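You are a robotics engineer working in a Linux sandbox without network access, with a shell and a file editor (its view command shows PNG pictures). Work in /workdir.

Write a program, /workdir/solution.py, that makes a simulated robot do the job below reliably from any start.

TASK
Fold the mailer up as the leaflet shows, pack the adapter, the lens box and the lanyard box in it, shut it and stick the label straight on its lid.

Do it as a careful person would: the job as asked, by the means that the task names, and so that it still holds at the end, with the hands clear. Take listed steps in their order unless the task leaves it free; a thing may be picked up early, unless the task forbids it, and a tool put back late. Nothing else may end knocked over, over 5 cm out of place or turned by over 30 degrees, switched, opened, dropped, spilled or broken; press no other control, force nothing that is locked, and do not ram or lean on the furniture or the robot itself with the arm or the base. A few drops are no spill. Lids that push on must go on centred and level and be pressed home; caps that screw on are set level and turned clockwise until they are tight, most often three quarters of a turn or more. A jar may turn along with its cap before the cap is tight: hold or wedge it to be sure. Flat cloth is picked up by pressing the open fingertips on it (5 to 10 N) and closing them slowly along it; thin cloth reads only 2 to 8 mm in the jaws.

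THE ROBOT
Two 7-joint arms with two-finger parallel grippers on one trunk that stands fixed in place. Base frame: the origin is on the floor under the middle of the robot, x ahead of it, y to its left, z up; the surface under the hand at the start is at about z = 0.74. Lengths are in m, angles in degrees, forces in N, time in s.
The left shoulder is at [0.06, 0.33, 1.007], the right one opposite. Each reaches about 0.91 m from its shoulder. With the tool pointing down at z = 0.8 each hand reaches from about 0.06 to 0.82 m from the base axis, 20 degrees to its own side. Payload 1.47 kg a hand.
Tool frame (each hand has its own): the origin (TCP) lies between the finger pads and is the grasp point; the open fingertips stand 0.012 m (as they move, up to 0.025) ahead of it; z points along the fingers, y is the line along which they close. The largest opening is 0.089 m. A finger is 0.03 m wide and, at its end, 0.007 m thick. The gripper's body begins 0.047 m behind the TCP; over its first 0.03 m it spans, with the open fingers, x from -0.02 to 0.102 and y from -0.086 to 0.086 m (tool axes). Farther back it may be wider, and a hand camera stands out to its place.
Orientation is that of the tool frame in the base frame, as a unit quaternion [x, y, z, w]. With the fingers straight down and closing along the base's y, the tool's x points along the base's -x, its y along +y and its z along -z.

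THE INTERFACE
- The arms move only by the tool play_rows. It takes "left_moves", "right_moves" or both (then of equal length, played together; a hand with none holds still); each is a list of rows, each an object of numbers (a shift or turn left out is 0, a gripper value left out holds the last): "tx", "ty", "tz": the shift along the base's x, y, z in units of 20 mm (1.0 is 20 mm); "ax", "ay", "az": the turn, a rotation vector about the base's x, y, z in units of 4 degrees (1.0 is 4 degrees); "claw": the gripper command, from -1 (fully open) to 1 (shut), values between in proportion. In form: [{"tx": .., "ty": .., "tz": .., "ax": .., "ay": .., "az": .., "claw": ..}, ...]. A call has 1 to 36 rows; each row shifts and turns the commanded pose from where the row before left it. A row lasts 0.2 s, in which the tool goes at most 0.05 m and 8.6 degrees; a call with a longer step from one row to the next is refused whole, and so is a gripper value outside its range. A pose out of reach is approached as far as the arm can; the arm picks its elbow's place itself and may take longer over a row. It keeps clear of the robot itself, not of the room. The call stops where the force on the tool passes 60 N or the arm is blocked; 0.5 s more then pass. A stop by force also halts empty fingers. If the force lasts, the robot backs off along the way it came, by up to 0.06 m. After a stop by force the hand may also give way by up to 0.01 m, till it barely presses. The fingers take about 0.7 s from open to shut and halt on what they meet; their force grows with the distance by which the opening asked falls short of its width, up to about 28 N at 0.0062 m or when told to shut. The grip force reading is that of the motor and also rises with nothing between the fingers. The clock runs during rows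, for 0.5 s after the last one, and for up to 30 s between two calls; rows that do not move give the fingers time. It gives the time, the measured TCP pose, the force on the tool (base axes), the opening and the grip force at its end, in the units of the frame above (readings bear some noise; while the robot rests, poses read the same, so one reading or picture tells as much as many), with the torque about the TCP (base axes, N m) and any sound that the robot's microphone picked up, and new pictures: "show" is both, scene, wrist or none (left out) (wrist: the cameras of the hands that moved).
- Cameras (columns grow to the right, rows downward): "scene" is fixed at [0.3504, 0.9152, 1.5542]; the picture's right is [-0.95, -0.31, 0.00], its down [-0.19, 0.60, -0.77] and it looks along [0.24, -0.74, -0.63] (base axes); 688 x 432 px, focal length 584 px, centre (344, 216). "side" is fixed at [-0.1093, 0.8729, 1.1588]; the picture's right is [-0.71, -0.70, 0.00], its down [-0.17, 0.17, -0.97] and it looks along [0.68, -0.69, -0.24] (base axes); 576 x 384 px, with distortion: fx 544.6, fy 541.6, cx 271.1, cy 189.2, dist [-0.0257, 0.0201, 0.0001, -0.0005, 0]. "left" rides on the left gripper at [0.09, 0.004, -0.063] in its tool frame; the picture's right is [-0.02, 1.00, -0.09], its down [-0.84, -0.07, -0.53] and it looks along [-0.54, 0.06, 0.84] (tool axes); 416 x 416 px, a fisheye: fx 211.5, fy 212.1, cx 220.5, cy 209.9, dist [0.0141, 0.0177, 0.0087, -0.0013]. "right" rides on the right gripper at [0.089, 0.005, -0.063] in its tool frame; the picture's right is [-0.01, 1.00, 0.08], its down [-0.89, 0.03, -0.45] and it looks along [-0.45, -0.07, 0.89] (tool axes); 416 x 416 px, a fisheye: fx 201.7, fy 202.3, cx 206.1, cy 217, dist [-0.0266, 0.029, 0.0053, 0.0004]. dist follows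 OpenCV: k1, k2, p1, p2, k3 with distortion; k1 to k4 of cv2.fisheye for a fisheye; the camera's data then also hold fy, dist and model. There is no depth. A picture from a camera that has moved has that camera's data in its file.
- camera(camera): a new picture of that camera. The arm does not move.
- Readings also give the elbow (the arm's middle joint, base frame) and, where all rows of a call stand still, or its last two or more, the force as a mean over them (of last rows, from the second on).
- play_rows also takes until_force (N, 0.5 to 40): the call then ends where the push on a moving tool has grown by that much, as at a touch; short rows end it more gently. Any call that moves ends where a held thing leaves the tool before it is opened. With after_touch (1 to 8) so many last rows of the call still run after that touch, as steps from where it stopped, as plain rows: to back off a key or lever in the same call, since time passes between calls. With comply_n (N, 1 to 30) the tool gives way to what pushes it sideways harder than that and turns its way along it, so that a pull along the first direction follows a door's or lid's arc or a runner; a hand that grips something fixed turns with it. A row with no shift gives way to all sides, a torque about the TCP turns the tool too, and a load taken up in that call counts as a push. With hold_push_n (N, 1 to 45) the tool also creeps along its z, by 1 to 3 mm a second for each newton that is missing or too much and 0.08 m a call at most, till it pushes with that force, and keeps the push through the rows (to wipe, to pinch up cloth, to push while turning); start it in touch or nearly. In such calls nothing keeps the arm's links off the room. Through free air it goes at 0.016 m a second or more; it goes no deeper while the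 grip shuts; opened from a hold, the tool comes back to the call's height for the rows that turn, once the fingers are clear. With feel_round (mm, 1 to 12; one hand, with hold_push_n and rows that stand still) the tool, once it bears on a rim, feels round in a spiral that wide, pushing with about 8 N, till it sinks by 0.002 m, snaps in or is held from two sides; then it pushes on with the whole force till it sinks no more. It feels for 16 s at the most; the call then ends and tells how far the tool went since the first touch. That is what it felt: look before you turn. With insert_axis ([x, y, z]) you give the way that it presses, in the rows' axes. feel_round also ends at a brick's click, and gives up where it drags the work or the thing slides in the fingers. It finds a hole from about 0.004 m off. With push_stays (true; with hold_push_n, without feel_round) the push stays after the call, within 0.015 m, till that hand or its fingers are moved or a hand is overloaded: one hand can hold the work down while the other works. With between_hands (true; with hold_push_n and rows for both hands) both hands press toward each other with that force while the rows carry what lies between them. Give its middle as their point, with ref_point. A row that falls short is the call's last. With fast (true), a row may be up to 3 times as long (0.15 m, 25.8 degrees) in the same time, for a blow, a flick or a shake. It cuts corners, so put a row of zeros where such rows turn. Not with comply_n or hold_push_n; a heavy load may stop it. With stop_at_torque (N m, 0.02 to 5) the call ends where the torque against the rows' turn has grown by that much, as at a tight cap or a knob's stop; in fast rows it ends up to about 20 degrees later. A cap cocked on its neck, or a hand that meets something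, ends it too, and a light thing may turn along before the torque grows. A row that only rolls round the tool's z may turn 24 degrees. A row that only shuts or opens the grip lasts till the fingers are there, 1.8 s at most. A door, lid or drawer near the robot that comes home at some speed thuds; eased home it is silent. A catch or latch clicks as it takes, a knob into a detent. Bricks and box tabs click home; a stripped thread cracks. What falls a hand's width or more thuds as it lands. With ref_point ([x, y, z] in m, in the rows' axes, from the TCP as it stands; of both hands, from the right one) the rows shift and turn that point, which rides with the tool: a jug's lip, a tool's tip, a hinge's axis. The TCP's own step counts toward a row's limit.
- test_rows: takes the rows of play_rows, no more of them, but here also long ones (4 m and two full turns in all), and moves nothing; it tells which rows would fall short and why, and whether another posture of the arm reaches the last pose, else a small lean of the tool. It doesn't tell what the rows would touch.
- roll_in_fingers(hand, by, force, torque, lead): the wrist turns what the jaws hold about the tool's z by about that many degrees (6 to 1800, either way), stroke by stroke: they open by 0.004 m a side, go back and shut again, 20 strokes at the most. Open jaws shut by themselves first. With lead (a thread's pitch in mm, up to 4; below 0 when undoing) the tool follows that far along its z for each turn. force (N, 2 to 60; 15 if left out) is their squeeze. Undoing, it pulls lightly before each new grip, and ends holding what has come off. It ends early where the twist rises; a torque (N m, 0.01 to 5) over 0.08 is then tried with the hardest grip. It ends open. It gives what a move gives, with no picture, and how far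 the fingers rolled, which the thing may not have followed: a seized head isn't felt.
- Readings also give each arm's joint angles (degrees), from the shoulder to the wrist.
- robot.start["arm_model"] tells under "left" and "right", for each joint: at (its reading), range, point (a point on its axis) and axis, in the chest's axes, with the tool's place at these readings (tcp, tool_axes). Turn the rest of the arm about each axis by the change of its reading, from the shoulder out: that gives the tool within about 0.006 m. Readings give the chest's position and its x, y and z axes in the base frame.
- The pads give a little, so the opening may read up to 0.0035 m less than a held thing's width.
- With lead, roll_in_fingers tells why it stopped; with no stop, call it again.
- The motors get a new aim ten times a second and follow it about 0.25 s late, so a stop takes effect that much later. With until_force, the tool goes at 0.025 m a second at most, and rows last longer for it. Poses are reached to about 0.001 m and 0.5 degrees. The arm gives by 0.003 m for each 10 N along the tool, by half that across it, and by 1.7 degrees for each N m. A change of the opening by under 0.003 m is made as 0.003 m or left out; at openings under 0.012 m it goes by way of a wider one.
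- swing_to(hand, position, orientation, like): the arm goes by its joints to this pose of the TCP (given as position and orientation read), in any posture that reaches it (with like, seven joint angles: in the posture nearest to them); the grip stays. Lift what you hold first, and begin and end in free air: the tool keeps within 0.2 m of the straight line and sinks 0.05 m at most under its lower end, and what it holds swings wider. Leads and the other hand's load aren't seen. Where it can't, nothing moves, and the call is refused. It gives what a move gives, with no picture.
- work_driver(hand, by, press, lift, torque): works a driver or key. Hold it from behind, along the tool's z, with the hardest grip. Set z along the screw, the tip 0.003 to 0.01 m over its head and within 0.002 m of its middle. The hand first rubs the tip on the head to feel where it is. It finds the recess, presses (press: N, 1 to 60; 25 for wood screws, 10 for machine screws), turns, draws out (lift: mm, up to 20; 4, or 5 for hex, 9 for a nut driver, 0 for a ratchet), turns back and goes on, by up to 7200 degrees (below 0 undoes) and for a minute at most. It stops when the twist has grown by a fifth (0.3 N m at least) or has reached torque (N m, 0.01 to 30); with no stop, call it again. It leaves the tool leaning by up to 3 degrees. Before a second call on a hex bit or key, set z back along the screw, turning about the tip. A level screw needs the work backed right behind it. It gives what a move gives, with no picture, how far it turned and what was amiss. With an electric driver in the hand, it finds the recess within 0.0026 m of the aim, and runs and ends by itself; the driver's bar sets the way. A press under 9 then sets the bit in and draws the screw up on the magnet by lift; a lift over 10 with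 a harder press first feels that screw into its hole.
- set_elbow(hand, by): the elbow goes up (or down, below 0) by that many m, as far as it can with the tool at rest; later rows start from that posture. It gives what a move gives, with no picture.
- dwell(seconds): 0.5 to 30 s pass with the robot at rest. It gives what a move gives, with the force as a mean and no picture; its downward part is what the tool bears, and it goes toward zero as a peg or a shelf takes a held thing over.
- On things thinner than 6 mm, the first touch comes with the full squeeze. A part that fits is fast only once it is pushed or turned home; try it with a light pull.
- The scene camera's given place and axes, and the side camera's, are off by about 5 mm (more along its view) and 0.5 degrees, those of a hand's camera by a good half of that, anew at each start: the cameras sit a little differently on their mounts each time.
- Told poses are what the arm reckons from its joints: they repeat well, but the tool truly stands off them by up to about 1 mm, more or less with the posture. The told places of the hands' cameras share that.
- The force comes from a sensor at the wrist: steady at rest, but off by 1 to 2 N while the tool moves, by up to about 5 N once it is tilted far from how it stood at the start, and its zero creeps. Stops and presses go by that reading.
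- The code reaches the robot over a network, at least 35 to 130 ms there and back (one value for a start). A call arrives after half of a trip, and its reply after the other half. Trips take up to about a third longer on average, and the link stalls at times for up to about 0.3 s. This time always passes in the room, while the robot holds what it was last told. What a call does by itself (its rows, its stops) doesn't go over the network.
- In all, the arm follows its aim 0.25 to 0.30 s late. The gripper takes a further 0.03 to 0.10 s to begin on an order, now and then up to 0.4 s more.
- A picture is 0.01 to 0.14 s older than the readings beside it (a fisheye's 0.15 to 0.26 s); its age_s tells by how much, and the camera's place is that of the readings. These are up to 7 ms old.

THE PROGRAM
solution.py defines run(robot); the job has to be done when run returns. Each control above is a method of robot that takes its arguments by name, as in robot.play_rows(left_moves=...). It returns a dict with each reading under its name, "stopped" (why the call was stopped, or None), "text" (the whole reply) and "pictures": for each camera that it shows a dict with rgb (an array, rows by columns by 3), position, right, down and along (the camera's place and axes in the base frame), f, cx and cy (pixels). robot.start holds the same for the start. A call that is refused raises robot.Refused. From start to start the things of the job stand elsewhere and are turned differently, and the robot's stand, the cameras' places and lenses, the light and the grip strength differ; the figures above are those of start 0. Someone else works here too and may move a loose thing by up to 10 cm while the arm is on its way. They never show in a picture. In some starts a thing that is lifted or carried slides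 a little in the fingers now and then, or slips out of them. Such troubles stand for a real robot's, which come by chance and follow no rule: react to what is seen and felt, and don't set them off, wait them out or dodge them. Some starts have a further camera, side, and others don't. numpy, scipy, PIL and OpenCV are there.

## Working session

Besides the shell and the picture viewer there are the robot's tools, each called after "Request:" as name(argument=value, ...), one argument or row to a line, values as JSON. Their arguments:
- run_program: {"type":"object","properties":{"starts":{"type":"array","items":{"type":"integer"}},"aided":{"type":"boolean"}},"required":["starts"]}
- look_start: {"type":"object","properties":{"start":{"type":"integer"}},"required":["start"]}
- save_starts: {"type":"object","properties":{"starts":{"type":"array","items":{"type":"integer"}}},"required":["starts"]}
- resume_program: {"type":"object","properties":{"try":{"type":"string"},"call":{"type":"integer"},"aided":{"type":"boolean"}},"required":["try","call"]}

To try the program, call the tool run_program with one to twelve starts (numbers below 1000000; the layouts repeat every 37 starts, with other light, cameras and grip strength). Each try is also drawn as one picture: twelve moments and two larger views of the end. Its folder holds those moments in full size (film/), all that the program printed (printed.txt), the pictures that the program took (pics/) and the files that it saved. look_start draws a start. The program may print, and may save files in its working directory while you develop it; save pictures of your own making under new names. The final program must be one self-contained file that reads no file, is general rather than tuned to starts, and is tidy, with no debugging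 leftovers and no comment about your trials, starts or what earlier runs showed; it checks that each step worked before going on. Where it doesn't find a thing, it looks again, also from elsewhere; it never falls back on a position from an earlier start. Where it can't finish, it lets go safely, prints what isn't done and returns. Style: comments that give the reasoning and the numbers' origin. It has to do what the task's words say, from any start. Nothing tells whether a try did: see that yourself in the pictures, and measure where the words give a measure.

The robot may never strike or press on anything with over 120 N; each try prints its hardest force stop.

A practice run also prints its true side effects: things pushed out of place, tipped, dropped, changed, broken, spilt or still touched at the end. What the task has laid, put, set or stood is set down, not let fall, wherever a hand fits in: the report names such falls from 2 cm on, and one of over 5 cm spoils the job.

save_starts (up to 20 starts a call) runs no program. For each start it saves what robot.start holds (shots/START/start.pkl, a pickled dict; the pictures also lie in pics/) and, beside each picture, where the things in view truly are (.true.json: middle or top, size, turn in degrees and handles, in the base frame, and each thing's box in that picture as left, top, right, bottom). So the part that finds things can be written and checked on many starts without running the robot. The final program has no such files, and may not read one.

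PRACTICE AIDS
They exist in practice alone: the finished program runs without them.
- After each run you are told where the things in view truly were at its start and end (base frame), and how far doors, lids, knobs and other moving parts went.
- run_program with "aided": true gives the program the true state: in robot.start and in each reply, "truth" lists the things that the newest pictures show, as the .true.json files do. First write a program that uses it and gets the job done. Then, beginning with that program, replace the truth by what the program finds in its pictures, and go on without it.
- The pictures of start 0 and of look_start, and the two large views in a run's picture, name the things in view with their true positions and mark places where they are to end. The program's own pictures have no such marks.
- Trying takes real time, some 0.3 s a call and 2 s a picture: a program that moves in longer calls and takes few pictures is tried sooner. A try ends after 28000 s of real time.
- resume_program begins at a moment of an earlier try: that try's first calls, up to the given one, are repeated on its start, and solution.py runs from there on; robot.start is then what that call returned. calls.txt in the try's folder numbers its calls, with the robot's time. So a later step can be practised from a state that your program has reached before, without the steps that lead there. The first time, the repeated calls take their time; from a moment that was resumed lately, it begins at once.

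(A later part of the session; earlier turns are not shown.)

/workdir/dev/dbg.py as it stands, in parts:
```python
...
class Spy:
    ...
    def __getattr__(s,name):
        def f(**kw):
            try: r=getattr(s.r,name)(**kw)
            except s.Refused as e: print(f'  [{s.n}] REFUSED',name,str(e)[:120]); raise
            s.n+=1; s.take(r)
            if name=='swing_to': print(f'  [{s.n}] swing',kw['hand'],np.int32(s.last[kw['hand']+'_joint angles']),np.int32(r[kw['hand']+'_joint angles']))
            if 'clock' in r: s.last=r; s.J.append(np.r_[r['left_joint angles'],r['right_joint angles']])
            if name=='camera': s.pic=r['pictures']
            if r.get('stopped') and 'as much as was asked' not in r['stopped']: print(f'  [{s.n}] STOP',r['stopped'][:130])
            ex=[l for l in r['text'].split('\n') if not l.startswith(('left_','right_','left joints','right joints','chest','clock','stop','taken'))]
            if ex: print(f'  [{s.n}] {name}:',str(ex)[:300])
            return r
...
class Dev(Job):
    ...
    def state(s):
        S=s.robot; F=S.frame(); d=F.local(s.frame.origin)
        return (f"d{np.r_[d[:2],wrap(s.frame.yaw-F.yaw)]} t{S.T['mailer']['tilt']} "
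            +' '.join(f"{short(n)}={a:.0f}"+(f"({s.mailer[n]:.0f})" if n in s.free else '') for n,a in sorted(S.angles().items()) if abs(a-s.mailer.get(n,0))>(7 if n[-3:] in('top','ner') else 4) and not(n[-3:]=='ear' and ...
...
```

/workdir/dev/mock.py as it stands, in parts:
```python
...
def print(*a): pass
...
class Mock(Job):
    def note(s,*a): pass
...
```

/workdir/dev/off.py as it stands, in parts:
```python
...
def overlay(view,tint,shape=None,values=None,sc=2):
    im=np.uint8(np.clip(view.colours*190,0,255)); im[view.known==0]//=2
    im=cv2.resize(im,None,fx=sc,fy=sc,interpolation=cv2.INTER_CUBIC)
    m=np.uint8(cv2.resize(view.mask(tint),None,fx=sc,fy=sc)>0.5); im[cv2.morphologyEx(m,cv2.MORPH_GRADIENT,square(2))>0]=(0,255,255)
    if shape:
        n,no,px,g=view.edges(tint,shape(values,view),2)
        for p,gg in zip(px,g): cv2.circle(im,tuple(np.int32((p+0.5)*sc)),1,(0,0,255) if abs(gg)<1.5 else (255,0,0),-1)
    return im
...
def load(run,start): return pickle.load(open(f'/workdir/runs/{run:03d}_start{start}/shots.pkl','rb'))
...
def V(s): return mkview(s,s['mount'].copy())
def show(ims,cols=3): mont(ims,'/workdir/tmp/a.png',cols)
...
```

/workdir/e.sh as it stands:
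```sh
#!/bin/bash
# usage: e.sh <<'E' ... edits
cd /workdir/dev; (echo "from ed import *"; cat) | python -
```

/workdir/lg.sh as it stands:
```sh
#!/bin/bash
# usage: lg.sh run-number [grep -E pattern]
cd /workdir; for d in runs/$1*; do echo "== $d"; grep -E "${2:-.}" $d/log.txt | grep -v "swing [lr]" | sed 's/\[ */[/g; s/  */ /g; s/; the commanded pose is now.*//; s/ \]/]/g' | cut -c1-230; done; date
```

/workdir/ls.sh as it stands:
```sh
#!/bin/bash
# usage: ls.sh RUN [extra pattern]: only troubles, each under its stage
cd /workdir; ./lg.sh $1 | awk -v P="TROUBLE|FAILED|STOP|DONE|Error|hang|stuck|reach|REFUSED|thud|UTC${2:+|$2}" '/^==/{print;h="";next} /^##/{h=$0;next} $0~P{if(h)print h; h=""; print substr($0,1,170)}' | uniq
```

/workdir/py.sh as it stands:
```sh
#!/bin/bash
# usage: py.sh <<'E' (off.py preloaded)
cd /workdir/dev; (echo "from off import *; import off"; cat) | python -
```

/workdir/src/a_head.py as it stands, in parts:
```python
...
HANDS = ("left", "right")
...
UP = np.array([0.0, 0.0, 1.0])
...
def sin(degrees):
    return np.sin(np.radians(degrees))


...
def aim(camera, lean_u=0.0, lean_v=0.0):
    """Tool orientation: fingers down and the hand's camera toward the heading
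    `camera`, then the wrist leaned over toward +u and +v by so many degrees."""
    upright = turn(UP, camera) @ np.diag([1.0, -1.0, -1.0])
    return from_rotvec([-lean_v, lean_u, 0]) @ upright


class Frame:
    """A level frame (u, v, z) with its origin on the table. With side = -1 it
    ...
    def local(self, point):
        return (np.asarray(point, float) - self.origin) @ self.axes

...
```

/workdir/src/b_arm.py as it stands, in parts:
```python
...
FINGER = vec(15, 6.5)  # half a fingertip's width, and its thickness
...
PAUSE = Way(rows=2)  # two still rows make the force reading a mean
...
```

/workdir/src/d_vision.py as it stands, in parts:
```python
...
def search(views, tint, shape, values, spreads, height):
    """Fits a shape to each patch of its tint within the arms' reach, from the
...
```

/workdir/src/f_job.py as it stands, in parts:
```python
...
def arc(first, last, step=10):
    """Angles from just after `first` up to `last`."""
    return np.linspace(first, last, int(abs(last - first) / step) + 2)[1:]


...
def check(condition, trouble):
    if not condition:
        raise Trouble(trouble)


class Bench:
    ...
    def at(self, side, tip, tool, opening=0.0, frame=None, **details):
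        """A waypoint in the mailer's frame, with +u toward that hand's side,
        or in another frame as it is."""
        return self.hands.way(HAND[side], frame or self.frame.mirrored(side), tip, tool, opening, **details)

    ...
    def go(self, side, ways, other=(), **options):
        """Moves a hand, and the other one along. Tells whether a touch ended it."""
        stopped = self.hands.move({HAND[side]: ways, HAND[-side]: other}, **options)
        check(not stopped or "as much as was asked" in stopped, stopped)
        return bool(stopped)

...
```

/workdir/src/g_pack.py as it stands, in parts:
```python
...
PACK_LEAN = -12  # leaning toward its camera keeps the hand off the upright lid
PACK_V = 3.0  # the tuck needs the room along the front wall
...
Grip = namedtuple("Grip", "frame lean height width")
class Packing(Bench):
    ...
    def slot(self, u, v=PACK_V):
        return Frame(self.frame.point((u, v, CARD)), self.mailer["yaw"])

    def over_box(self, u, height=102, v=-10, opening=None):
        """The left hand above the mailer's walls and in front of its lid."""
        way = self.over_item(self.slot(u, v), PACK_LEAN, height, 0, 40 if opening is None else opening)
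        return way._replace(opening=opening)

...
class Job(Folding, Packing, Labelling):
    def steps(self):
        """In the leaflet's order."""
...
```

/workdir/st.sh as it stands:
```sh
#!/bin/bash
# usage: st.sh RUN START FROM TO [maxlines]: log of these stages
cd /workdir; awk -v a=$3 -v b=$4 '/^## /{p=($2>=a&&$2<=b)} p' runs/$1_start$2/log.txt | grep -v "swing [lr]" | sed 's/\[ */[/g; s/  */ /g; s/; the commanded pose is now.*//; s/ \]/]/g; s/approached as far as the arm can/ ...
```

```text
truly, at the start (base frame, m): mailer middle [0.57, -0.132, 0.738], turned -124.0 degrees; adapter middle [0.572, 0.259, 0.753], turned -170.0 degrees; mailer inside top [0.573, -0.134, 0.739], turned -124.0 degrees; lens box middle [0.706, 0.129, 0.752], turned 88.0 degrees; lanyard box middle [0.652, 0.201, 0.749], turned 179.0 degrees; label middle [0.535, -0.432, 0.812], turned -92.0 degrees; mailer right front ear middle [0.447, -0.182, 0.738], turned to -0.0 degrees (shut 90.0, open 0.0); picking tray middle [0.645, 0.216, 0.741], turned 50.0 degrees; mailer right wall top middle [0.484, -0.261, 0.738], turned to -0.0 degrees (shut 90.0, open 0.0); mailer right outer wall middle [0.502, -0.234, 0.738], turned to -0.0 degrees (shut 90.0, open 0.0); mailer right inner wall middle [0.467, -0.287, 0.738], turned to -0.0 degrees (shut 90.0, open 0.0); mailer front wall middle [0.507, -0.09, 0.738], turned to 0.0 degrees (shut 90.0, open 0.0); mailer left front ear middle [0.57, 0.001, 0.738], turned to -0.0 degrees (shut 90.0, open 0.0); mailer right back ear middle [0.57, -0.264, 0.738], turned to 0.0 degrees (shut 90.0, open 0.0); mailer back wall middle [0.633, -0.174, 0.738], turned to -0.0 degrees (shut 90.0, open 0.0); mailer left inner wall middle [0.674, 0.023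, 0.738], turned to -0.0 degrees (shut 90.0, open 0.0)
truly, at the end (base frame, m): mailer middle [0.519, -0.05, 0.738], turned -92.0 degrees; adapter middle [0.527, -0.048, 0.753], turned 88.0 degrees; mailer inside top [0.523, -0.05, 0.739], turned -92.0 degrees; lens box middle [0.521, -0.107, 0.751], turned 89.0 degrees; lanyard box middle [0.526, 0.003, 0.748], turned 88.0 degrees; label middle [0.52, -0.067, 0.796], turned -92.0 degrees; mailer left wall top middle [0.523, 0.04, 0.796], turned to 94.3 degrees (shut 90.0, open 0.0); mailer left back ear middle [0.548, 0.039, 0.765], turned to 89.4 degrees (shut 90.0, open 0.0); mailer left lid wing middle [0.524, 0.031, 0.773], turned to 92.1 degrees (shut 90.0, open 0.0); mailer left inner wall middle [0.522, 0.037, 0.767], turned to 85.0 degrees (shut 90.0, open 0.0); mailer left outer wall middle [0.523, 0.044, 0.767], turned to 89.5 degrees (shut 90.0, open 0.0); mailer lid middle [0.52, -0.05, 0.794], turned to 91.5 degrees (shut 90.0, open 0.0); mailer left front ear middle [0.496, 0.041, 0.766], turned to 89.4 degrees (shut 90.0, open 0.0); mailer back wall middle [0.565, -0.051, 0.767], turned to 91.3 degrees (shut 90.0, open 0.0); mailer tuck flap middle [0.475, -0.048, 0.766], turned to 88.1 degrees (shut 90.0, open 0.0); mailer front wall middle [0.472, -0.048, 0.767], turned to 89.1 degrees (shut 90.0, open 0.0)
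truly, parts that move: mailer right front ear turns from 90 (shut) to 0 (open) degrees: -0 at the start, -39.4 to 152.1 on the way, 89.4 at the end; mailer right wall top turns from 90 (shut) to 0 (open) degrees: -0 at the start, -0.7 to 99.1 on the way, 94.7 at the end; mailer right outer wall turns from 90 (shut) to 0 (open) degrees: -0 at the start, -3.7 to 90.4 on the way, 89.5 at the end; mailer right inner wall turns from 90 (shut) to 0 (open) degrees: -0 at the start, -1.6 to 109.6 on the way, 84.5 at the end; mailer front wall turns from 90 (shut) to 0 (open) degrees: 0 at the start, 0 to 149.8 on the way, 89.1 at the end; mailer left front ear turns from 90 (shut) to 0 (open) degrees: -0 at the start, -39.4 to 148.8 on the way, 89.4 at the end; mailer right back ear turns from 90 (shut) to 0 (open) degrees: 0 at the start, -42 to 160.6 on the way, 89.4 at the end; mailer back wall turns from 90 (shut) to 0 (open) degrees: -0 at the start, -0.1 to 152.4 on the way, 91.3 at the end

start 7: the program ran to its end; ended at 879 s after 495 calls; force stops 0; side effects: none; picture: runs/089_start7/film.png
truly, at the start (base frame, m): mailer middle [0.57, -0.02, 0.736], turned 135.0 degrees; adapter middle [0.515, 0.421, 0.753], turned -135.0 degrees; mailer inside top [0.567, -0.023, 0.737], turned 135.0 degrees; lens box middle [0.52, 0.325, 0.75], turned 32.0 degrees; lanyard box middle [0.548, 0.249, 0.748], turned -102.0 degrees; label middle [0.555, -0.272, 0.81], turned -109.0 degrees; picking tray middle [0.53, 0.348, 0.74], turned 179.0 degrees; mailer back wall middle [0.516, -0.074, 0.736], turned to -0.0 degrees (shut 90.0, open 0.0); mailer lid middle [0.464, -0.125, 0.736], turned to -0.0 degrees (shut 90.0, open 0.0); mailer right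 lid wing middle [0.392, -0.052, 0.736], turned to 0.0 degrees (shut 90.0, open 0.0); mailer right back ear middle [0.44, 0.006, 0.736], turned to 0.0 degrees (shut 90.0, open 0.0); mailer tuck flap middle [0.414, -0.175, 0.736], turned to -0.0 degrees (shut 90.0, open 0.0); mailer right outer wall middle [0.484, 0.067, 0.736], turned to -0.0 degrees (shut 90.0, open 0.0); mailer right inner wall middle [0.439, 0.112, 0.736], turned to -0.0 degrees (shut 90.0, open 0.0); mailer right wall top middle [0.461, 0.09, 0.736], turned to -0.0 degrees (shut 90.0, open 0.0); mailer right front ear middle [0.546, 0.11, 0.736], turned to -0.0 degrees (shut 90.0, open 0.0)
truly, at the end (base frame, m): mailer middle [0.445, 0.048, 0.736], turned -108.0 degrees; adapter middle [0.448, 0.045, 0.752], turned 72.0 degrees; mailer inside top [0.449, 0.047, 0.737], turned -108.0 degrees; lens box middle [0.435, -0.013, 0.749], turned -106.0 degrees; lanyard box middle [0.468, 0.095, 0.747], turned 71.0 degrees; label middle [0.555, -0.272, 0.81], turned -109.0 degrees; picking tray middle [0.53, 0.348, 0.74], turned 179.0 degrees; label feeder middle [0.605, -0.29, 0.772], turned -109.0 degrees; mailer left lid wing middle [0.47, 0.125, 0.813], turned to 92.3 degrees (shut 90.0, open 0.0); mailer left wall top middle [0.472, 0.134, 0.794], turned to 94.5 degrees (shut 90.0, open 0.0); mailer left outer wall middle [0.473, 0.137, 0.765], turned to 89.5 degrees (shut 90.0, open 0.0); mailer left back ear middle [0.497, 0.126, 0.763], turned to 89.4 degrees (shut 90.0, open 0.0); mailer left front ear middle [0.447, 0.142, 0.764], turned to 89.4 degrees (shut 90.0, open 0.0); mailer left inner wall middle [0.471, 0.13, 0.765], turned to 84.8 degrees (shut 90.0, open 0.0); mailer right lid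 wing middle [0.421, -0.029, 0.813], turned to 93.9 degrees (shut 90.0, open 0.0); mailer right wall top middle [0.417, -0.038, 0.794], turned to 94.6 degrees (shut 90.0, open 0.0)
truly, parts that move: mailer back wall turns from 90 (shut) to 0 (open) degrees: -0 at the start, -0 to 148.3 on the way, 90.7 at the end; mailer lid turns from 90 (shut) to 0 (open) degrees: -0 at the start, -1.4 to 71.7 on the way, 41.5 at the end; mailer right lid wing turns from 90 (shut) to 0 (open) degrees: 0 at the start, 0 to 166.3 on the way, 93.9 at the end; mailer right back ear turns from 90 (shut) to 0 (open) degrees: 0 at the start, -25.6 to 153.6 on the way, 89.4 at the end; mailer tuck flap turns from 90 (shut) to 0 (open) degrees: -0 at the start, -3.4 to 121.8 on the way, 69.5 at the end; mailer right outer wall turns from 90 (shut) to 0 (open) degrees: -0 at the start, -0 to 90.4 on the way, 89.5 at the end; mailer right inner wall turns from 90 (shut) to 0 (open) degrees: -0 at the start, -0.8 to 105.6 on the way, 84.7 at the end; mailer right wall top turns from 90 (shut) to 0 (open) degrees: -0 at the start, -0.6 to 99 on the way, 94.6 at the end

start 14: the program ran to its end; ended at 1028 s after 533 calls; force stops 0; side effects: none; picture: runs/089_start14/film.png
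truly, at the start (base frame, m): mailer middle [0.706, -0.222, 0.742], turned 121.0 degrees; adapter middle [0.815, 0.02, 0.758], turned -32.0 degrees; mailer inside top [0.703, -0.224, 0.744], turned 121.0 degrees; lens box middle [0.72, 0.102, 0.755], turned 145.0 degrees; lanyard box middle [0.685, 0.149, 0.755], turned 147.0 degrees; label middle [0.589, -0.518, 0.816], turned -73.0 degrees; mailer tuck flap middle [0.519, -0.337, 0.742], turned to -0.0 degrees (shut 90.0, open 0.0); mailer lid middle [0.579, -0.3, 0.742], turned to -0.0 degrees (shut 90.0, open 0.0); label feeder middle [0.639, -0.502, 0.778], turned -73.0 degrees; mailer left lid wing middle [0.633, -0.388, 0.742], turned to 0.0 degrees (shut 90.0, open 0.0); mailer right lid wing middle [0.525, -0.212, 0.742], turned to 0.0 degrees (shut 90.0, open 0.0); mailer back wall middle [0.642, -0.262, 0.742], turned to -0.0 degrees (shut 90.0, open 0.0); mailer left back ear middle [0.701, -0.355, 0.742], turned to 0.0 degrees (shut 90.0, open 0.0); mailer right back ear middle [0.586, -0.167, 0.742], turned to 0.0 degrees (shut 90.0, open 0.0); mailer left outer wall middle [0.77, -0.327, 0.742], turned to -0.0 degrees (shut 90.0, open 0.0); mailer right outer wall middle [0.642, -0.118, 0.742], turned to -0.0 degrees (shut 90.0, open 0.0)
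truly, at the end (base frame, m): mailer middle [0.577, -0.126, 0.742], turned -99.0 degrees; adapter middle [0.581, -0.126, 0.757], turned 82.0 degrees; mailer inside top [0.581, -0.127, 0.744], turned -99.0 degrees; lens box middle [0.578, -0.178, 0.754], turned 84.0 degrees; lanyard box middle [0.588, -0.077, 0.753], turned -99.0 degrees; label middle [0.574, -0.144, 0.8], turned -100.0 degrees; mailer left wall top middle [0.591, -0.037, 0.8], turned to 94.3 degrees (shut 90.0, open 0.0); mailer left back ear middle [0.616, -0.041, 0.769], turned to 89.4 degrees (shut 90.0, open 0.0); mailer left lid wing middle [0.591, -0.046, 0.777], turned to 92.5 degrees (shut 90.0, open 0.0); mailer left inner wall middle [0.59, -0.041, 0.771], turned to 85.0 degrees (shut 90.0, open 0.0); mailer left outer wall middle [0.591, -0.034, 0.771], turned to 89.5 degrees (shut 90.0, open 0.0); mailer lid middle [0.578, -0.126, 0.798], turned to 91.5 degrees (shut 90.0, open 0.0); mailer back wall middle [0.623, -0.133, 0.771], turned to 91.3 degrees (shut 90.0, open 0.0); mailer left front ear middle [0.564, -0.033, 0.77], turned to 89.4 degrees (shut 90.0, open 0.0); mailer tuck flap middle [0.534, -0.12, 0.77], turned to 88.0 degrees (shut 90.0, open 0.0); mailer front wall middle [0.531, -0.119, 0.771], turned to 89.1 degrees (shut 90.0, open 0.0)
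truly, parts that move: mailer tuck flap turns from 90 (shut) to 0 (open) degrees: -0 at the start, -2.8 to 117.6 on the way, 88 at the end; mailer lid turns from 90 (shut) to 0 (open) degrees: -0 at the start, -1.6 to 91.5 on the way, 91.5 at the end; mailer left lid wing turns from 90 (shut) to 0 (open) degrees: 0 at the start, 0 to 163.7 on the way, 92.5 at the end; mailer right lid wing turns from 90 (shut) to 0 (open) degrees: 0 at the start, -2.8 to 162.8 on the way, 92.4 at the end; mailer back wall turns from 90 (shut) to 0 (open) degrees: -0 at the start, -0.1 to 147.9 on the way, 91.3 at the end; mailer left back ear turns from 90 (shut) to 0 (open) degrees: 0 at the start, -7.7 to 144.8 on the way, 89.4 at the end; mailer right back ear turns from 90 (shut) to 0 (open) degrees: 0 at the start, -23.4 to 155.6 on the way, 89.4 at the end; mailer left outer wall turns from 90 (shut) to 0 (open) degrees: -0 at the start, -0 to 90.4 on the way, 89.5 at the end
```

```bash
cd /workdir; for s in 38 39 41 42 43 47 49 50 53 7 14; do ./ls.sh 089_start$s | grep -v "left the tool" | awk '/^##/{h=$0;next}{if(h)print h;h="";print}' | cut -c1-150; done; ./ls.sh 089_start46 | head -30 | tail -8| cut -c1-200
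```

```text
== runs/089_start38
## 5 fold the left side call 154 t=304
TROUBLE Trouble('an ear does not stay in')
## 14 shut the lid call 472 t=890
TROUBLE Trouble('the tuck has not stayed in')
 [507] play_rows: ['right hand out of reach, approached as far as the arm can: row 2 (row 2: the arm is stretched; short by 0.021 m and 4.0 degrees)']
TROUBLE Trouble('the lid is not down')
 [565] play_rows: ['right hand out of reach, approached as far as the arm can: row 1 (row 1: the arm is stretched; short by 0.007 m and 0.0 degrees)']
 [566] play_rows: ['right hand out of reach, approached as far as the arm can: row 1 (row 1: the arm is stretched; short by 0.022 m and 0.0 degrees)']
 [567] play_rows: ['right hand out of reach, approached as far as the arm can: row 1 (row 1: the arm is stretched; short by 0.027 m and 0.0 degrees)']
FAILED Trouble('the lid is not down')
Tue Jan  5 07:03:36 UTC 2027
== runs/089_start39
## 16 press the label on straight call 463 t=910
DONE 934.7 1509.16
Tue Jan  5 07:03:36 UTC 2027
== runs/089_start41
## 5 fold the left side call 152 t=308
TROUBLE Trouble('the inner wall does not come against the outer one')
## 16 press the label on straight call 509 t=955
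DONE 979.0 1548.08
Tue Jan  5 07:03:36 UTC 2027
== runs/089_start42
## 16 press the label on straight call 471 t=884
TROUBLE Trouble('the label is not on the lid')
FAILED Trouble('the label is not on the lid')
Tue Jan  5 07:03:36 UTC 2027
== runs/089_start43
## 0 find the things call 0 t=0
TROUBLE Trouble('the blank is not to be seen')
FAILED Trouble(f"the {name} is not to be seen")
 print('TROUBLE',repr(e)[:200]); J.note('fail',-1); J.note('fail',1); J.let_go()
KeyError: 'x'
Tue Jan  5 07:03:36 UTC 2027
== runs/089_start47
## 7 pack the lens box call 248 t=487
TROUBLE Trouble('the lens box is not in the mailer')
TROUBLE Trouble('the lens box is not to be seen')
FAILED Trouble('the lens box is not to be seen')
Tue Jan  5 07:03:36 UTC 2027
== runs/089_start49
## 4 fold the back wall call 100 t=194
TROUBLE Trouble('the back wall does not stay up')
## 5 fold the left side call 193 t=386
TROUBLE Trouble('an ear does not stay in')
 [255] STOP stopped in row 11 (right hand): the force on the tool passed its limit at 65 N (the readings are from after the stop); the command
TROUBLE Trouble('stopped in row 11 (right hand): the force on the tool passed its limit at 65 N (the readings are from after the stop)
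## 16 press the label on straight call 590 t=1122
DONE 1146.6 1739.86
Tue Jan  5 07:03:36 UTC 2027
== runs/089_start50
## 14 shut the lid call 398 t=800
TROUBLE Trouble('the lid is not down')
FAILED Trouble('the lid is not down')
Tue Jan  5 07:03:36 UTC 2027
== runs/089_start53
## 7 pack the lens box call 245 t=492
TROUBLE Trouble('the fingers met something beside the lens box')
## 16 press the label on straight call 484 t=937
DONE 963.3 1540.8
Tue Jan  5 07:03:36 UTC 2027
== runs/089_start7
## 14 shut the lid call 394 t=750
TROUBLE Trouble('the tuck has not stayed in')
TROUBLE Trouble('the tuck has not stayed in')
TROUBLE Trouble('the tuck has not stayed in')
FAILED Trouble('the tuck has not stayed in')
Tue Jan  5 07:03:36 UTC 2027
== runs/089_start14
## 2 raise the front wall call 55 t=109
 [77] play_rows: ['left hand out of reach, approached as far as the arm can: row 7 (row 7: the arm is stretched; short by 0.004 m and 3.0 degrees)']
 [78] play_rows: ['left hand out of reach, approached as far as the arm can: row 1 (row 1: the arm is stretched; short by 0.004 m and 3.0 degrees)']
 [79] play_rows: ['left hand out of reach, approached as far as the arm can: row 1 (row 1: the arm is stretched; short by 0.004 m and 3.0 degrees)']
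 [80] play_rows: ['left hand out of reach, approached as far as the arm can: row 1 (row 1: the arm is stretched; short by 0.005 m and 2.0 degrees)']
 [81] play_rows: ['left hand out of reach, approached as far as the arm can: row 1 (row 1: the arm is stretched; short by 0.006 m and 2.0 degrees)']
 [82] play_rows: ['left hand out of reach, approached as far as the arm can: row 1 (row 1: the arm is stretched; short by 0.006 m and 2.0 degrees)']
 [83] play_rows: ['left hand out of reach, approached as far as the arm can: row 1 (row 1: the arm is stretched; short by 0.006 m and 2.0 degrees)']
 [84] play_rows: ['left hand out of reach, approached as far as the arm can: row 1 (row 1: the arm is stretched; short by 0.006 m and 2.0 degrees)']
 [85] play_rows: ['left hand out of reach, approached as far as the arm can: row 1 (row 1: the arm is stretched; short by 0.006 m and 2.0 degrees)']
## 7 pack the lens box call 261 t=513
TROUBLE Trouble('the fingers met something beside the lens box')
## 16 press the label on straight call 523 t=1002
DONE 1027.7 1655.09
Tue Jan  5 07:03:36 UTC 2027
 [581] play_rows: ["right hand out of reach, approached as far as the arm can: row 1 (row 1: the arm would meet the robot's body; short by 0.001 m and 6.0 degrees)"]
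 [582] play_rows: ["right hand out of reach, approached as far as the arm can: row 1 (row 1: the arm would meet the robot's body; short by 0.001 m and 6.0 degrees)"]
 [583] play_rows: ["right hand out of reach, approached as far as the arm can: row 1 (row 1: the arm would meet the robot's body; short by 0.001 m and 6.0 degrees)"]
 [584] play_rows: ["right hand out of reach, approached as far as the arm can: row 1 (row 1: the arm would meet the robot's body; short by 0.001 m and 6.0 degrees)"]
 [585] play_rows: ["right hand out of reach, approached as far as the arm can: row 1 (row 1: the arm would meet the robot's body; short by 0.001 m and 6.0 degrees)"]
 [586] play_rows: ["right hand out of reach, approached as far as the arm can: row 1 (row 1: the arm would meet the robot's body; short by 0.001 m and 6.0 degrees)"]
 [587] play_rows: ["right hand out of reach, approached as far as the arm can: row 1 (row 1: the arm would meet the robot's body; short by 0.001 m and 6.0 degrees)"]
 [588] play_rows: ["right hand out of reach, approached as far as the arm can: row 1 (row 1: the arm would meet the robot's body; short by 0.001 m and 6.0 degrees)"]
```

```bash
cd /workdir && ./e.sh <<'E'
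sub('b','''        goes on after a row that is only just out of reach."""
        while any(paths.values()):
''','''        goes on after a row that is only just out of reach, a few times."""
        for _ in range(16):
            if not any(paths.values()):
                return None
''','''            paths = {hand: [parts[hand][row]] * bool(stopped) + steps[hand][row:] for hand in HANDS}
        return None
''','''            paths = {hand: [parts[hand][row]] * bool(stopped) + steps[hand][row:] for hand in HANDS}
        return "the way stays out of reach"
''')
E
sed -i 's/            s.n+=1; s.take(r)$/            s.n+=1; s.take(r); assert s.n<900/' dev/dbg.py
head -c 300000 runs/089_start46/log.txt > /tmp/l && mv /tmp/l runs/089_start46/log.txt
for s in 38 50 7 53 39; do ./st.sh 089 $s 7 10 200 | grep -E "gripped|spread|in box" | sed -E 's/d\[[^]]*\] t0//; s/R \[.*\] +(len)/\1/' | cut -c1-150; echo; done
```

```text
 329 gripped lens box seen 43.4 g7.2 L [-320 3 13] w42.1 [0 1 2]  RW=-4 
in box 1.19 [35.8 1.3 25.3]
 355 gripped lanyard box seen 37.8 g7.4 L [-209 151 11] w36.4 [0 1 0]  RW=-4 len[34 1 15]y1t0
in box 1.09 [-37.3 4.9 20.8]
 391 spread L [-2 3 43] w40.7 [0 1 -1] R [80 -2 73] w0.0 [0 -2 10]  RW=-5 len[58 1 15]y0t0 lan[-51 2 12]y0t0
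 403 gripped adapter seen 41.5 g21.2 L [-250 68 16] w42.1 [0 1 0] R [80 -2 73] w0.0 [1 -1 10]  RW=-5 len[58 1 15]y1t0 lan[-51 2 12]y0t0
in box 1.0 [-1.4 2.9 29.8]

 255 gripped lens box seen 40.6 g5.7 L [-345 60 10] w39.7 [-1 0 1]  
in box 0.99 [38.4 4.3 25.3]
 283 gripped lanyard box seen 39.7 g5.4 L [-388 122 10] w38.4 [0 0 1]  len[37 5 14]y0t0
in box 1.23 [-35.1 3.8 20.8]
 319 spread L [1 4 43] w37.6 [0 -1 1] len[57 4 14]y0t0 lan[-47 3 12]y0t0
 331 gripped adapter seen 37.9 g20.6 L [-317 -33 15] w38.7 [0 0 1] len[57 4 14]y0t0 lan[-47 3 12]y0t0
in box 0.82 [3.5 4.2 29.8]

 253 gripped lens box seen 42.2 g10.5 L [-299 -22 11] w40.5 [0 0 0]  
in box 1.06 [38. 4.3 25.3]
 279 gripped lanyard box seen 34.1 g10.1 L [-234 25 9] w32.4 [0 0 0]  len[35 3 14]y0t0
in box 0.85 [-36.9 4.4 20.8]
 313 spread L [-3 4 41] w38.9 [0 0 0]  len[54 3 14]y0t0 lan[-50 3 12]y-1t0
 325 gripped adapter seen 39.1 g17.1 L [-384 -54 11] w40.0 [0 0 0]  len[54 3 14]y0t0 lan[-50 3 12]y-1t0
in box 0.9 [1.2 -1.6 29.8]

 276 gripped lens box seen 41.0 g6.6 L [-211 193 14] w40.5 [-1 0 1]  RW=-6 
in box 1.06 [37.2 3.8 25.3]
 304 gripped lanyard box seen 37.3 g5.5 L [-251 125 10] w36.0 [0 0 1]  RW=-6 len[36 3 14]y1t0
in box 1.1 [-37.6 4.4 20.8]
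 341 spread L [-2 5 43] w42.0 [0 0 0] R [81 -2 73] w0.0 [0 0 10]  F=89 RW=-6 len[56 3 14]y1t0 lan[-52 3 12]y1t0
 354 gripped adapter seen 41.7 g18.1 L [-308 44 15] w42.8 [0 0 0] R [81 -1 73] w0.0 [0 0 10]  F=90 RW=-6 len[56 4 14]y1t0 lan[-52 3 12]y1t0
in box 1.03 [-0.2 3.5 29.8]

 257 gripped lens box seen 39.9 g6.2 L [-330 93 10] w38.8 [0 -1 0]  RW=-5 
in box 0.93 [37.7 3.3 25.3]
 283 gripped lanyard box seen 37.1 g3.9 L [-362 211 12] w35.2 [-1 -1 0]  RW=-5 len[36 2 14]y0t0
in box 1.12 [-37.4 5.2 20.8]
 321 spread L [-1 6 44] w38.4 [-1 0 0] R [80 -3 73] w0.0 [0 -1 9]  F=89 RW=-6 len[49 2 14]y-2t0 lan[-49 3 12]y1t0
 333 gripped adapter seen 39.3 g20.5 L [-304 31 15] w39.2 [0 -1 0] R [80 -3 73] w0.0 [0 0 9]  F=90 RW=-6 len[49 2 14]y-2t0 lan[-49 3 12]y1t0
in box 0.86 [-0.9 2.9 29.8]
```

```bash
cd /workdir && ./st.sh 089 7 11 14 200 | grep -v swing | grep -v "left the tool"| head -32 | cut -c1-175
```

```text
## 11 fold the right wing call 338 t=628
 345 loc r m0.84/167 mv [-1 0 0] d[0.6 -0.5 0.1] t0 F(88) B(91) lid(-3) 
 349 swept L [-30 -47 37] w2.7 [-2 0 5] R [49 45 105] w11.6 [0 0 -1] d[0.4 0.5 0.1] t0 RW=166 
 352 loc r m0.94/106 mv [0 -1 0] d[0.6 -0.6 0.2] t0 B=90(90) lid=-1(-3) 
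wing 92
## 12 fold the left wing call 354 t=659
 361 loc l m0.73/169 mv [1 0 0] d[1.7 0.8 -0.] t0 F(88) B(91) lid(-4) 
 365 swept L [-48 44 106] w13.5 [0 -1 0] R [32 -47 38] w3.2 [1 1 7] d[1. -0.4 -0.] t0 LW=163 
 368 loc l m0.89/111 mv [0 0 0] d[1.4 -0.4 -0.3] t0 B=90(90) lid=-1(-3) 
wing 96
## 13 crease the tuck call 370 t=697
 374 loc l m0.75/166 mv [0 0 0] d[2.2 -0.1 -0.2] t0 F(88) B(90) lid(-3) tuck(-0) 
 380 loc l m0.77/169 mv [0 0 0] d[2.1 -0.1 -0.3] t0 B(90) lid(-3) tuck(-0) 
 384 pinched L [-58 54 182] w3.2 [1 -1 0] d[2.5 2.1 -0.3] t1 
 386 tuck L [-58 -25 125] w3.2 [-2 -3 0] R [21 62 22] w0.0 [1 4 0] d[3. -2.9 1.7] t1 lid=25 tuck=92 
 388 lid L [-58 -49 103] w3.2 [0 -1 3] d[2.5 2.1 0.7] t0 lid=47 tuck=72 
 394 loc l m0.71/182 mv [-1 -2 -1] d[2. 0.4 0.3] t0 B(91) lid(25) tuck(45) 
## 14 shut the lid call 394 t=750
 398 loc l m0.74/165 mv [0 0 0] d[1.7 0.4 0.3] t0 B(91) lid(25) tuck(45) 
 401 on L [3 -13 137] w55.9 [0 0 1] d[2.4 1.7 0.3] t0 lid=30 tuck=60 
 404 114 L [3 -8 93] w42.1 [1 -2 4] d[1.7 0.4 0.3] t0 lid=42 tuck=118 
 406 in L [3 -13 78] w43.2 [-1 -1 5] d[2.7 0.7 0.3] t0 lid=54 tuck=121 
 408 down L [3 -18 71] w49.7 [-4 1 19] d[3.3 2. 0.3] t0 lid=72 tuck=109 
 414 loc l m0.90/215 mv [-1 -9 0] d[2. 0.6 0.7] t0 lid(38) tuck(66) 
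TROUBLE Trouble('the tuck has not stayed in')
 415 fail L [-186 8 110] w0.0 [0 0 0] d[2. 0.6 0.7] t0 
 416 fail R [193 75 120] w0.0 [0 1 -1] d[2. 0.6 0.7] t0 
 428 loc l m0.90/209 mv [0 0 0] d[1.6 0.6 0.7] t0 lid=38(38) tuck=67(65) 
 433 loc l m0.74/177 mv [0 0 0] d[1.5 0.2 0.3] t0 B(91) lid(38) tuck(65) 
 436 on L [3 -17 122] w56.7 [0 0 0] d[2.6 3.7 0.3] t0 
 438 114 L [2 -8 91] w41.3 [-1 -3 2] d[2.2 1.5 0.3] t1 lid=49 tuck=117 
 440 in L [4 -14 77] w42.1 [0 -2 2] d[3.1 1.8 1.3] t0 lid=59 tuck=118 
```

```bash
cd /workdir && for s in 39 53 14 41 42 49; do ./st.sh 089 $s 14 14 200 | grep -E " (114|in|down) " | cut -c1-135;./st.sh 089 $s 14 14 200 | grep -E " loc " | tail -2 | sed -E 's/.* t[0-9]+ //' | tr '\n' '|'; echo; done | head -24
```

```text
 [409] STOP stopped in row 13 (left hand): the held thing left the tool
 411 114 L [1 -8 92] w41.2 [-1 -4 3] d[0.9 0.1 1.] t0 lid=44 tuck=118 
 413 in L [2 -15 77] w42.4 [-1 -3 4] d[0.9 0.1 1.] t0 lid=57 tuck=119 
 415 down L [1 -25 61] w46.8 [0 -1 3] d[0.8 2.1 1.] t0 lid=88 tuck=91 
lid(82) tuck(95) |lid=92(89) |
 [431] STOP stopped in row 13 (left hand): the held thing left the tool
 433 114 L [0 -8 93] w41.2 [0 -3 4] d[-0.9 0.6 0.1] t0 lid=45 tuck=118 
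 435 in L [-1 -13 78] w42.4 [-1 -1 6] d[-0.9 0.6 0.1] t0 lid=54 tuck=120 
 437 down L [0 -24 61] w46.8 [1 0 4] d[-1. 2.6 0.1] t0 lid=88 tuck=92 
lid(82) tuck(97) |lid=92(88) |
 [467] STOP stopped in row 13 (left hand): the held thing left the tool
 469 114 L [2 -9 91] w41.3 [0 -2 3] d[0.7 -1.3 1.] t0 lid=46 tuck=117 
 471 in L [1 -16 75] w41.6 [1 -2 3] d[0.5 -0.3 1.] t0 lid=60 tuck=118 
 473 down L [2 -25 59] w46.7 [0 0 3] d[1.2 1.8 1.] t0 lid=90 tuck=90 
lid(81) tuck(90) |lid=92(88) |
 [455] STOP stopped in row 13 (left hand): the held thing left the tool
 457 114 L [2 -9 90] w41.2 [0 -2 3] R [21 63 22] w0.0 [-1 3 3] d[1.2 -0.6 -0.3] t0 lid=46 tuck=119 
 459 in L [1 -17 74] w41.2 [1 -2 2] R [21 63 22] w0.0 [-1 3 3] d[1.2 -0.6 -0.3] t0 lid=61 tuck=116 
 461 down L [2 -25 59] w47.2 [0 2 4] d[1.2 -0.6 -0.3] t0 lid=87 tuck=93 
lid(82) tuck(97) |lid=92(89) |
 420 114 L [1 -7 92] w41.4 [0 -2 3] d[1.9 1.8 0.5] t0 lid=42 tuck=120 
 422 in L [2 -12 79] w42.9 [0 -1 5] d[1.9 1.8 0.5] t0 lid=53 tuck=122 
 424 down L [2 -23 61] w46.0 [0 0 5] d[2. 2.8 0.5] t0 lid=88 tuck=91 
lid(82) tuck(92) |lid=92(89) |
```

```bash
cd /workdir && ./py.sh <<'E'
import re,os
for st in (38,39,41,42,46,49,50,53,7,14):
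    d=state(89,st,10); d2=state(89,st,11); T=d['T']; L=open(f'/workdir/runs/089_start{st}/log.txt').read()
    F=Frame(1000*np.array(T['mailer']['centre']),T['mailer']['yaw'])
    top=lambda n:1000*T[n]['foot_top_z'][1]-d['mailer']['z']
    sp=re.search(r'spread L \[\s*(-?\d+).*len\[\s*(\d+)',L); se=re.findall(r'set L \[([^\]]*)\] (w\S+) (\[[^\]]*\]).*?(ada\S* +\S+ +\S+|$)',L,re.M)[-1]
    u=int(sp[1]); ex=int(sp[2])-(u+(d['widths']['adapter']+5.5)/2+d['packed']['lens box']/2)
    print(st,'lens',T['lens box']['size'],'top %.1f'%top('lens box'),'finger %.1f'%ex,'ada',T['adapter']['size'],se,'after %.0f'%F.local(1000*np.array(d2['T']['lens box']['centre']))[0])
E
```

```text
38 lens [0.043, 0.062, 0.024] top 26.5 finger 15.1 ada [0.042, 0.055, 0.026] ('-3  4 15', 'w42.1', '[ 0  1 -1]', 'ada[-3  3 16]y1t0') after 58
39 lens [0.04, 0.058, 0.021] top 24.5 finger 8.0 ada [0.039, 0.051, 0.026] ('-1  7 17', 'w39.2', '[ 0 -1  1]', 'ada[-1  7 19]y1t1') after 51
41 lens [0.038, 0.054, 0.022] top 26.7 finger 8.1 ada [0.039, 0.051, 0.029] ('-1  4 15', 'w39.2', '[0 1 1]', 'ada[-1  6 19]y1t1') after 51
42 lens [0.042, 0.06, 0.021] top 23.1 finger 8.6 ada [0.038, 0.05, 0.028] ('-2  3 17', 'w38.0', '[0 0 0]', 'ada[-3  2 20]y0t0') after 49
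46 lens [0.043, 0.062, 0.023] top 25.8 finger 13.7 ada [0.038, 0.049, 0.026] ('-2  4 14', 'w37.6', '[1 0 0]', 'ada[-2  5 16]y1t0') after 56
49 lens [0.039, 0.056, 0.022] top 24.2 finger 5.1 ada [0.039, 0.05, 0.029] ('-1  6 18', 'w38.7', '[0 0 1]', 'ada[-1  3 21]y1t0') after 52
50 lens [0.04, 0.058, 0.023] top 24.9 finger 14.1 ada [0.039, 0.05, 0.026] (' 2  5 14', 'w38.7', '[0 0 1]', 'ada[ 2  6') after 60
53 lens [0.041, 0.06, 0.024] top 25.9 finger 13.8 ada [0.043, 0.056, 0.026] ('-2  6 14', 'w42.8', '[-1  0  3]', 'ada[-1  6 16]y1t0') after 57
7 lens [0.042, 0.062, 0.023] top 25.2 finger 14.2 ada [0.04, 0.052, 0.028] (' 1  0 13', 'w40.0', '[0 0 1]', 'ada[ 0  0') after 58
14 lens [0.042, 0.061, 0.021] top 24.8 finger 6.2 ada [0.037, 0.048, 0.026] ('-2  3 17', 'w37.3', '[0 1 1]', 'ada[ 0  2') after 50
```

```bash
cd /workdir && ./e.sh <<'E'
sub('g','''WALL_ROOM = 57.0 ''','''HIGH_GRIP = 17.5  # a finger is twice as thick from 9 mm up; that part has to stay above the lens box
WALL_ROOM = 57.0 ''','''                self.widths[name] = item["width"]
                return Grip(frame, lean, max(item["height"] - 17, corner + FINGER[0] * abs(sin(lean))), item[span])
''','''                height = HIGH_GRIP if len(self.packed) == 2 else item["height"] - 17
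                self.widths[name] = item["width"]
                return Grip(frame, lean, max(height, corner + FINGER[0] * abs(sin(lean))), item[span])
''','''        self.go(-1, [self.over_box(-130, v=-20), self.over_box(u, opening=0), self.over_box(u, 48, PACK_V, 0)])
        check(not self.go(-1, [self.over_box(u, 14, PACK_V, 0)], until_force=5), "there is no gap in the mailer")
        self.go(-1, [self.over_box(u, 14, PACK_V, opening) for opening in arc(14, wide, 6)]
                + [PAUSE, self.over_box(u, 14, PACK_V, wide - 6), self.over_box(u, 40, PACK_V, wide - 6)]); self.note('spread', -1)
''','''        self.go(-1, [self.over_box(-130, v=-20), self.over_box(u, opening=0), jaws(0, 48)])
        check(not self.go(-1, [jaws(0)], until_force=5), "there is no gap in the mailer")
        self.go(-1, [jaws(opening) for opening in arc(14, wide, 6)] + [PAUSE, jaws(wide - 6), jaws(wide - 6, 40)]); self.note('spread', -1)
''','''        From here on the right hand keeps the mailer from sliding."""
''','''        From here on the right hand keeps the mailer from sliding."""
        def jaws(opening, height=HIGH_GRIP - 2.3):  # tilted, so that one finger reaches the low lanyard box
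            return self.at(-1, height * UP, aim(-90, -5, PACK_LEAN), opening, self.slot(u))

''')
E
sed -n 1,215p src/d_vision.py
```

```text
# ---------------------------------------------------------------- seeing

# Each thing's colour once the table is grey: middle and half width of the hue
# in degrees, and least saturation. The tray is bluish itself; print pales the boxes.
HUES = {"card": (43, 23, 0.4), "adapter": (220, 28, 0.4), "lens box": (355, 20, 0.28), "lanyard box": (130, 45, 0.2)}
# Right fits have some 0.9 of their outline on an edge, wrong ones about half at most.
GOOD_MATCH, SURE_MATCH = 0.6, 0.8

# The fitted values by name, and the share of the outline that lies on an edge.
Fit = namedtuple("Fit", "values match")


def square(size):
    return np.ones((size, size), np.uint8)


def sample(picture, pixels):
    """The picture's values at an array of (column, row); 0 outside it."""
    return ndimage.map_coordinates(picture, [pixels[..., 1], pixels[..., 0]], np.float32, order=1)


class View:
    """One picture of a hand's fisheye camera. `mount` is the shift and turn by
    which the camera sits off its told place; `balls` cover the robot's arms."""

    def __init__(self, picture, hand, mount, balls):
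        self.hand, self.mount = hand, mount
        self.told = 1000 * np.array(picture["position"])
        self.told_axes = Rotation.from_matrix(
            np.column_stack([picture[key] for key in ("right", "down", "along")])).as_matrix()
        self.focal, self.centre = vec(picture["f"], picture["fy"]), vec(picture["cx"], picture["cy"])
        self.lens = np.r_[picture["dist"][::-1], 1.0]
        rgb = np.float32(picture["rgb"])
        rays = self.rays(np.dstack(np.indices(rgb.shape[:2])[::-1]))
        # The lens draws a circle; all that is black and joins a corner is outside it.
        lit = cv2.blur(rgb.max(axis=2), (7, 7)) > 25
        circle = cv2.fillConvexPoly(np.zeros(lit.shape, np.uint8), cv2.convexHull(cv2.findNonZero(np.uint8(lit))), 1)
        self.known = cv2.erode(circle, square(9))
        for middle, radius in balls:
            toward = middle - self.eye
            self.known[rays @ toward > np.sqrt(max(toward @ toward - radius**2, 0))] = 0
        # The brighter half of the pale pixels is table, which gives the camera's cast.
        pale = rgb[(self.known > 0) & (rgb.min(axis=2) > 0.68 * rgb.max(axis=2))]
        pale = np.vstack([pale, [170, 170, 170]])
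        grey = np.median(pale[pale.sum(axis=1) >= np.percentile(pale.sum(axis=1), 60)], axis=0)
        self.colours = np.float32(rgb / np.maximum(grey, 1))
        self._masks = {}

    @property
    def eye(self):
        return self.told + self.told_axes @ self.mount[:3]

    @property
    def axes(self):
        return self.told_axes @ from_rotvec(self.mount[3:])

    def _bent(self, angle):
        return angle * np.polyval(self.lens, np.minimum(angle, 1.2) ** 2)

    def project(self, points):
        local = (points - self.eye) @ self.axes
        across = np.hypot(local[..., :1], local[..., 1:2]) + 1e-9
        return self.centre + self.focal * local[..., :2] / across * self._bent(np.arctan2(across, local[..., 2:]))

    def rays(self, pixels):
        flat = (pixels - self.centre) / self.focal
        radius, angles = np.linalg.norm(flat, axis=-1, keepdims=True) + 1e-9, np.linspace(0, 2, 200)
        angle = np.interp(radius, self._bent(angles), angles)
        return np.concatenate([flat / radius * np.sin(angle), np.cos(angle)], axis=-1) @ self.axes.T

    def on_level(self, pixels, z):
        rays = self.rays(pixels)
        return self.eye + rays * (z - self.eye[2]) / np.minimum(rays[..., 2:], -0.05)

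    def mask(self, tint):
        """1 where the picture has a thing's hue, or is "dark", and 0 elsewhere.
        Pixels on the border get their share, which places edges within them."""
        if tint not in self._masks:
            smooth = cv2.GaussianBlur(self.colours, (0, 0), 0.7)
            hue, saturation, value = cv2.split(cv2.cvtColor(smooth, cv2.COLOR_RGB2HSV))
            if tint == "dark":
                level = -smooth.mean(axis=2) ** 2  # the lens blurs light, not grey values
                hard = level > -0.3
            else:
                level, (middle, width, least) = saturation * value, HUES[tint]
                shining = (level > 0.16) & (tint in ITEMS)  # a sheen pales them, but keeps the chroma
                hard = (np.abs(wrap(hue - middle)) < width) & ((saturation > least) | shining) & (level > 0.06)
            hard = cv2.medianBlur(np.uint8(hard), 3)
            low, high = cv2.erode(level, square(5)), cv2.dilate(level, square(5))
            border = cv2.morphologyEx(hard, cv2.MORPH_GRADIENT, square(3))
            if tint == "dark":  # against a shadow, or where it shines, only a step shows the edge
                border |= (low < 1.7 * high) & (high > -0.5) & (high - low > 0.08)
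            mask = np.float32(np.where(border, (level - low) / (high - low + 1e-6), hard))
            if tint in ITEMS:  # they are convex, so their white print is filled in
                count, groups = cv2.connectedComponents(cv2.dilate(hard, square(17)))
                for group in range(1, count):
                    cv2.fillConvexPoly(hard, cv2.convexHull(cv2.findNonZero(hard * (groups == group))), 1)
                mask = np.maximum(mask, cv2.erode(hard, square(3)))
            self._masks[tint] = mask
        return self._masks[tint]

    def patches(self, tint, z):
        """Where the largest patches of a tint lie, if at this height."""
        hard = cv2.morphologyEx(np.uint8(self.mask(tint) > 0.5) * self.known, cv2.MORPH_CLOSE, square(5))
        _, labels, stats, _ = cv2.connectedComponentsWithStats(hard)
        areas = stats[1:, cv2.CC_STAT_AREA]
        return [self.on_level(np.argwhere(labels == 1 + index)[:, ::-1], z).mean(axis=0)
                for index in np.argsort(-areas)[:8] if areas[index] > 30]

    def draw(self, outlines):
        """The outlines' pixels, and their silhouette. Each outline comes with
        1 if it has the tint and with 0 if it hides what has."""
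        pixels = self.project(np.vstack([outline for outline, _ in outlines]))
        parts = np.split(pixels, np.cumsum([len(outline) for outline, _ in outlines])[:-1])
        picture = np.zeros_like(self.known)
        for part, (_, filled) in zip(parts, outlines):
            cv2.fillPoly(picture, [np.int32(16 * part)], filled, shift=4)
        return parts, picture

    def edges(self, tint, outlines, reach):
        """For the outlines' points on the silhouette: their numbers, outward
        normals, pixels, and the distances to the nearest edge (or infinity)."""
        parts, picture = self.draw(outlines)
        pixels = np.vstack(parts)
        along = np.vstack([np.roll(part, 1, axis=0) - np.roll(part, -1, axis=0) for part in parts])
        normals = unit(along[:, ::-1] * (1, -1) + 1e-9)
        outward = sample(picture, pixels - 2.5 * normals) - sample(picture, pixels + 2.5 * normals)
        numbers = np.flatnonzero((np.abs(outward) > 0.9) & (sample(self.known, pixels) > 0.9))
        pixels, normals = pixels[numbers], normals[numbers] * np.sign(outward[numbers, None])
        steps = np.arange(-reach, reach + 0.1, 0.5)
        lines = pixels[:, None] + steps[:, None] * normals[:, None]
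        profiles = sample(self.mask(tint), lines) - 0.5
        inside, outside = profiles[:, :-1], profiles[:, 1:]
        crossed = (inside > 0) & (outside <= 0) & (sample(self.known, lines[:, 1:]) > 0.9)
        gaps = np.where(crossed, steps[:-1] + 0.5 * inside / np.maximum(inside - outside, 1e-6), np.inf)
        return numbers, normals, pixels, gaps[np.arange(len(gaps)), np.abs(gaps).argmin(axis=1)]


def cover(views, tint, shape, values):
    """Pixels of the tint within the shape's silhouette, less the other ones."""
    total = 0.0
    for view in views:
        inside = view.draw(shape(values, view))[1] & view.known
        total += (2 * cv2.mean(view.mask(tint), inside)[0] - 1) * cv2.countNonZero(inside)
    return total


def fit_area(views, tint, shape, values, spreads):
    """Changes one value at a time, in ever finer steps, while the cover grows."""
    best = cover(views, tint, shape, values)
    for scale in (1, 0.5, 0.25):
        for _ in range(8):
            before = best
            for (name, spread), sign in product(spreads.items(), (1, -1)):
                trial = {**values, name: values[name] + sign * scale * spread}
                score = cover(views, tint, shape, trial)
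                if score > best + 0.002 * abs(best):
                    values, best = trial, score
            if best == before:
                break
    return values


def fit_edges(views, tint, shape, values, spreads, expected):
    """Gauss-Newton steps that lay the silhouette on the pictures' edges. What
    the pictures don't tell stays as expected."""
    names, scales = list(spreads), vec(*spreads.values())

    def pixels_at(trial, view):
        return view.project(np.vstack([outline for outline, _ in shape(trial, view)]))

    for reach in (8, 6, 4, 3, 2, 2):
        rows = [np.eye(len(names))]
        targets = [vec(*(expected[name] - values[name] for name in names)) / scales]
        for view in views:
            numbers, normals, pixels, gaps = view.edges(tint, shape(values, view), reach)
            gaps = np.clip(gaps, -reach, reach)
            weights = 1 - (gaps / reach) ** 2
            moved = [pixels_at({**values, name: values[name] + spreads[name] / 100}, view)[numbers] - pixels
                     for name in names]
            rows.append(100 * (weights * np.sum(np.array(moved) * normals, axis=2)).T)
            targets.append(weights * gaps)
        step = scales * np.linalg.lstsq(np.vstack(rows), np.concatenate(targets), rcond=None)[0]
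        values = {**values, **{name: values[name] + change for name, change in zip(names, step)}}
    gaps = np.concatenate([view.edges(tint, shape(values, view), 2)[3] for view in views])
    # A shape that is nearly all hidden would match anything.
    least = 0.1 * len(pixels_at(values, views[0]))
    return Fit(values, np.sum(np.abs(gaps) < 1.5) / max(len(gaps), least))


def fit(views, tint, shape, values, spreads):
    """Fits the values that have a spread, from about the right ones."""
    return fit_edges(views, tint, shape, fit_area(views, tint, shape, values, spreads), spreads, values)


def search(views, tint, shape, values, spreads, height):
    """Fits a shape to each patch of its tint within the arms' reach, from the
    turns that cover it best, until one matches."""
    best, z = Fit(None, 0.0), values["z"] + height
    placing = {name: spreads[name] for name in ("x", "y", "yaw")}

    def laid_on(view, place, yaw):
        trial = {**values, "x": place[0], "y": place[1], "yaw": yaw}
        drawn = np.argwhere(view.draw(shape(trial, view))[1] & view.known)[::7, ::-1]
        x, y, _ = 2 * place - view.on_level(drawn, z).mean(axis=0) if len(drawn) else place
        return {**trial, "x": x, "y": y}

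    def in_sight(view, trial):
        """One corner at the picture's rim might be that of anything."""
        return sample(view.known, np.vstack(view.draw(shape(trial, view))[0])).mean()

    for view in views:
        for place in view.patches(tint, z):
```

```bash
cd /workdir && ./py.sh <<'E'
S=load(43,43) if 0 else load(89,43); print([(s['n'],s['hand']) for s in S])
a=[s for s in load(89,47) if s['stage']==7 and s['hand']=='right']; print([s['n'] for s in a])
show([overlay(V(S[0]),'card',sc=1),overlay(V(S[1]),'card',sc=1),overlay(V(a[1]),'lens box',sc=2)[208:624,208:624]],3)
E
grep "in box" runs/089_start47/log.txt
```

```text
[(5, 'right'), (7, 'left'), (13, 'right'), (15, 'left'), (21, 'right'), (23, 'left')]
[267, 277, 291, 321]
in box 0.02 [43.7 -7.3 25.3]
in box 0.04 [ 34.4 -15.3  25.3]
in box 0.12 [44.4 -6.9 25.3]
```

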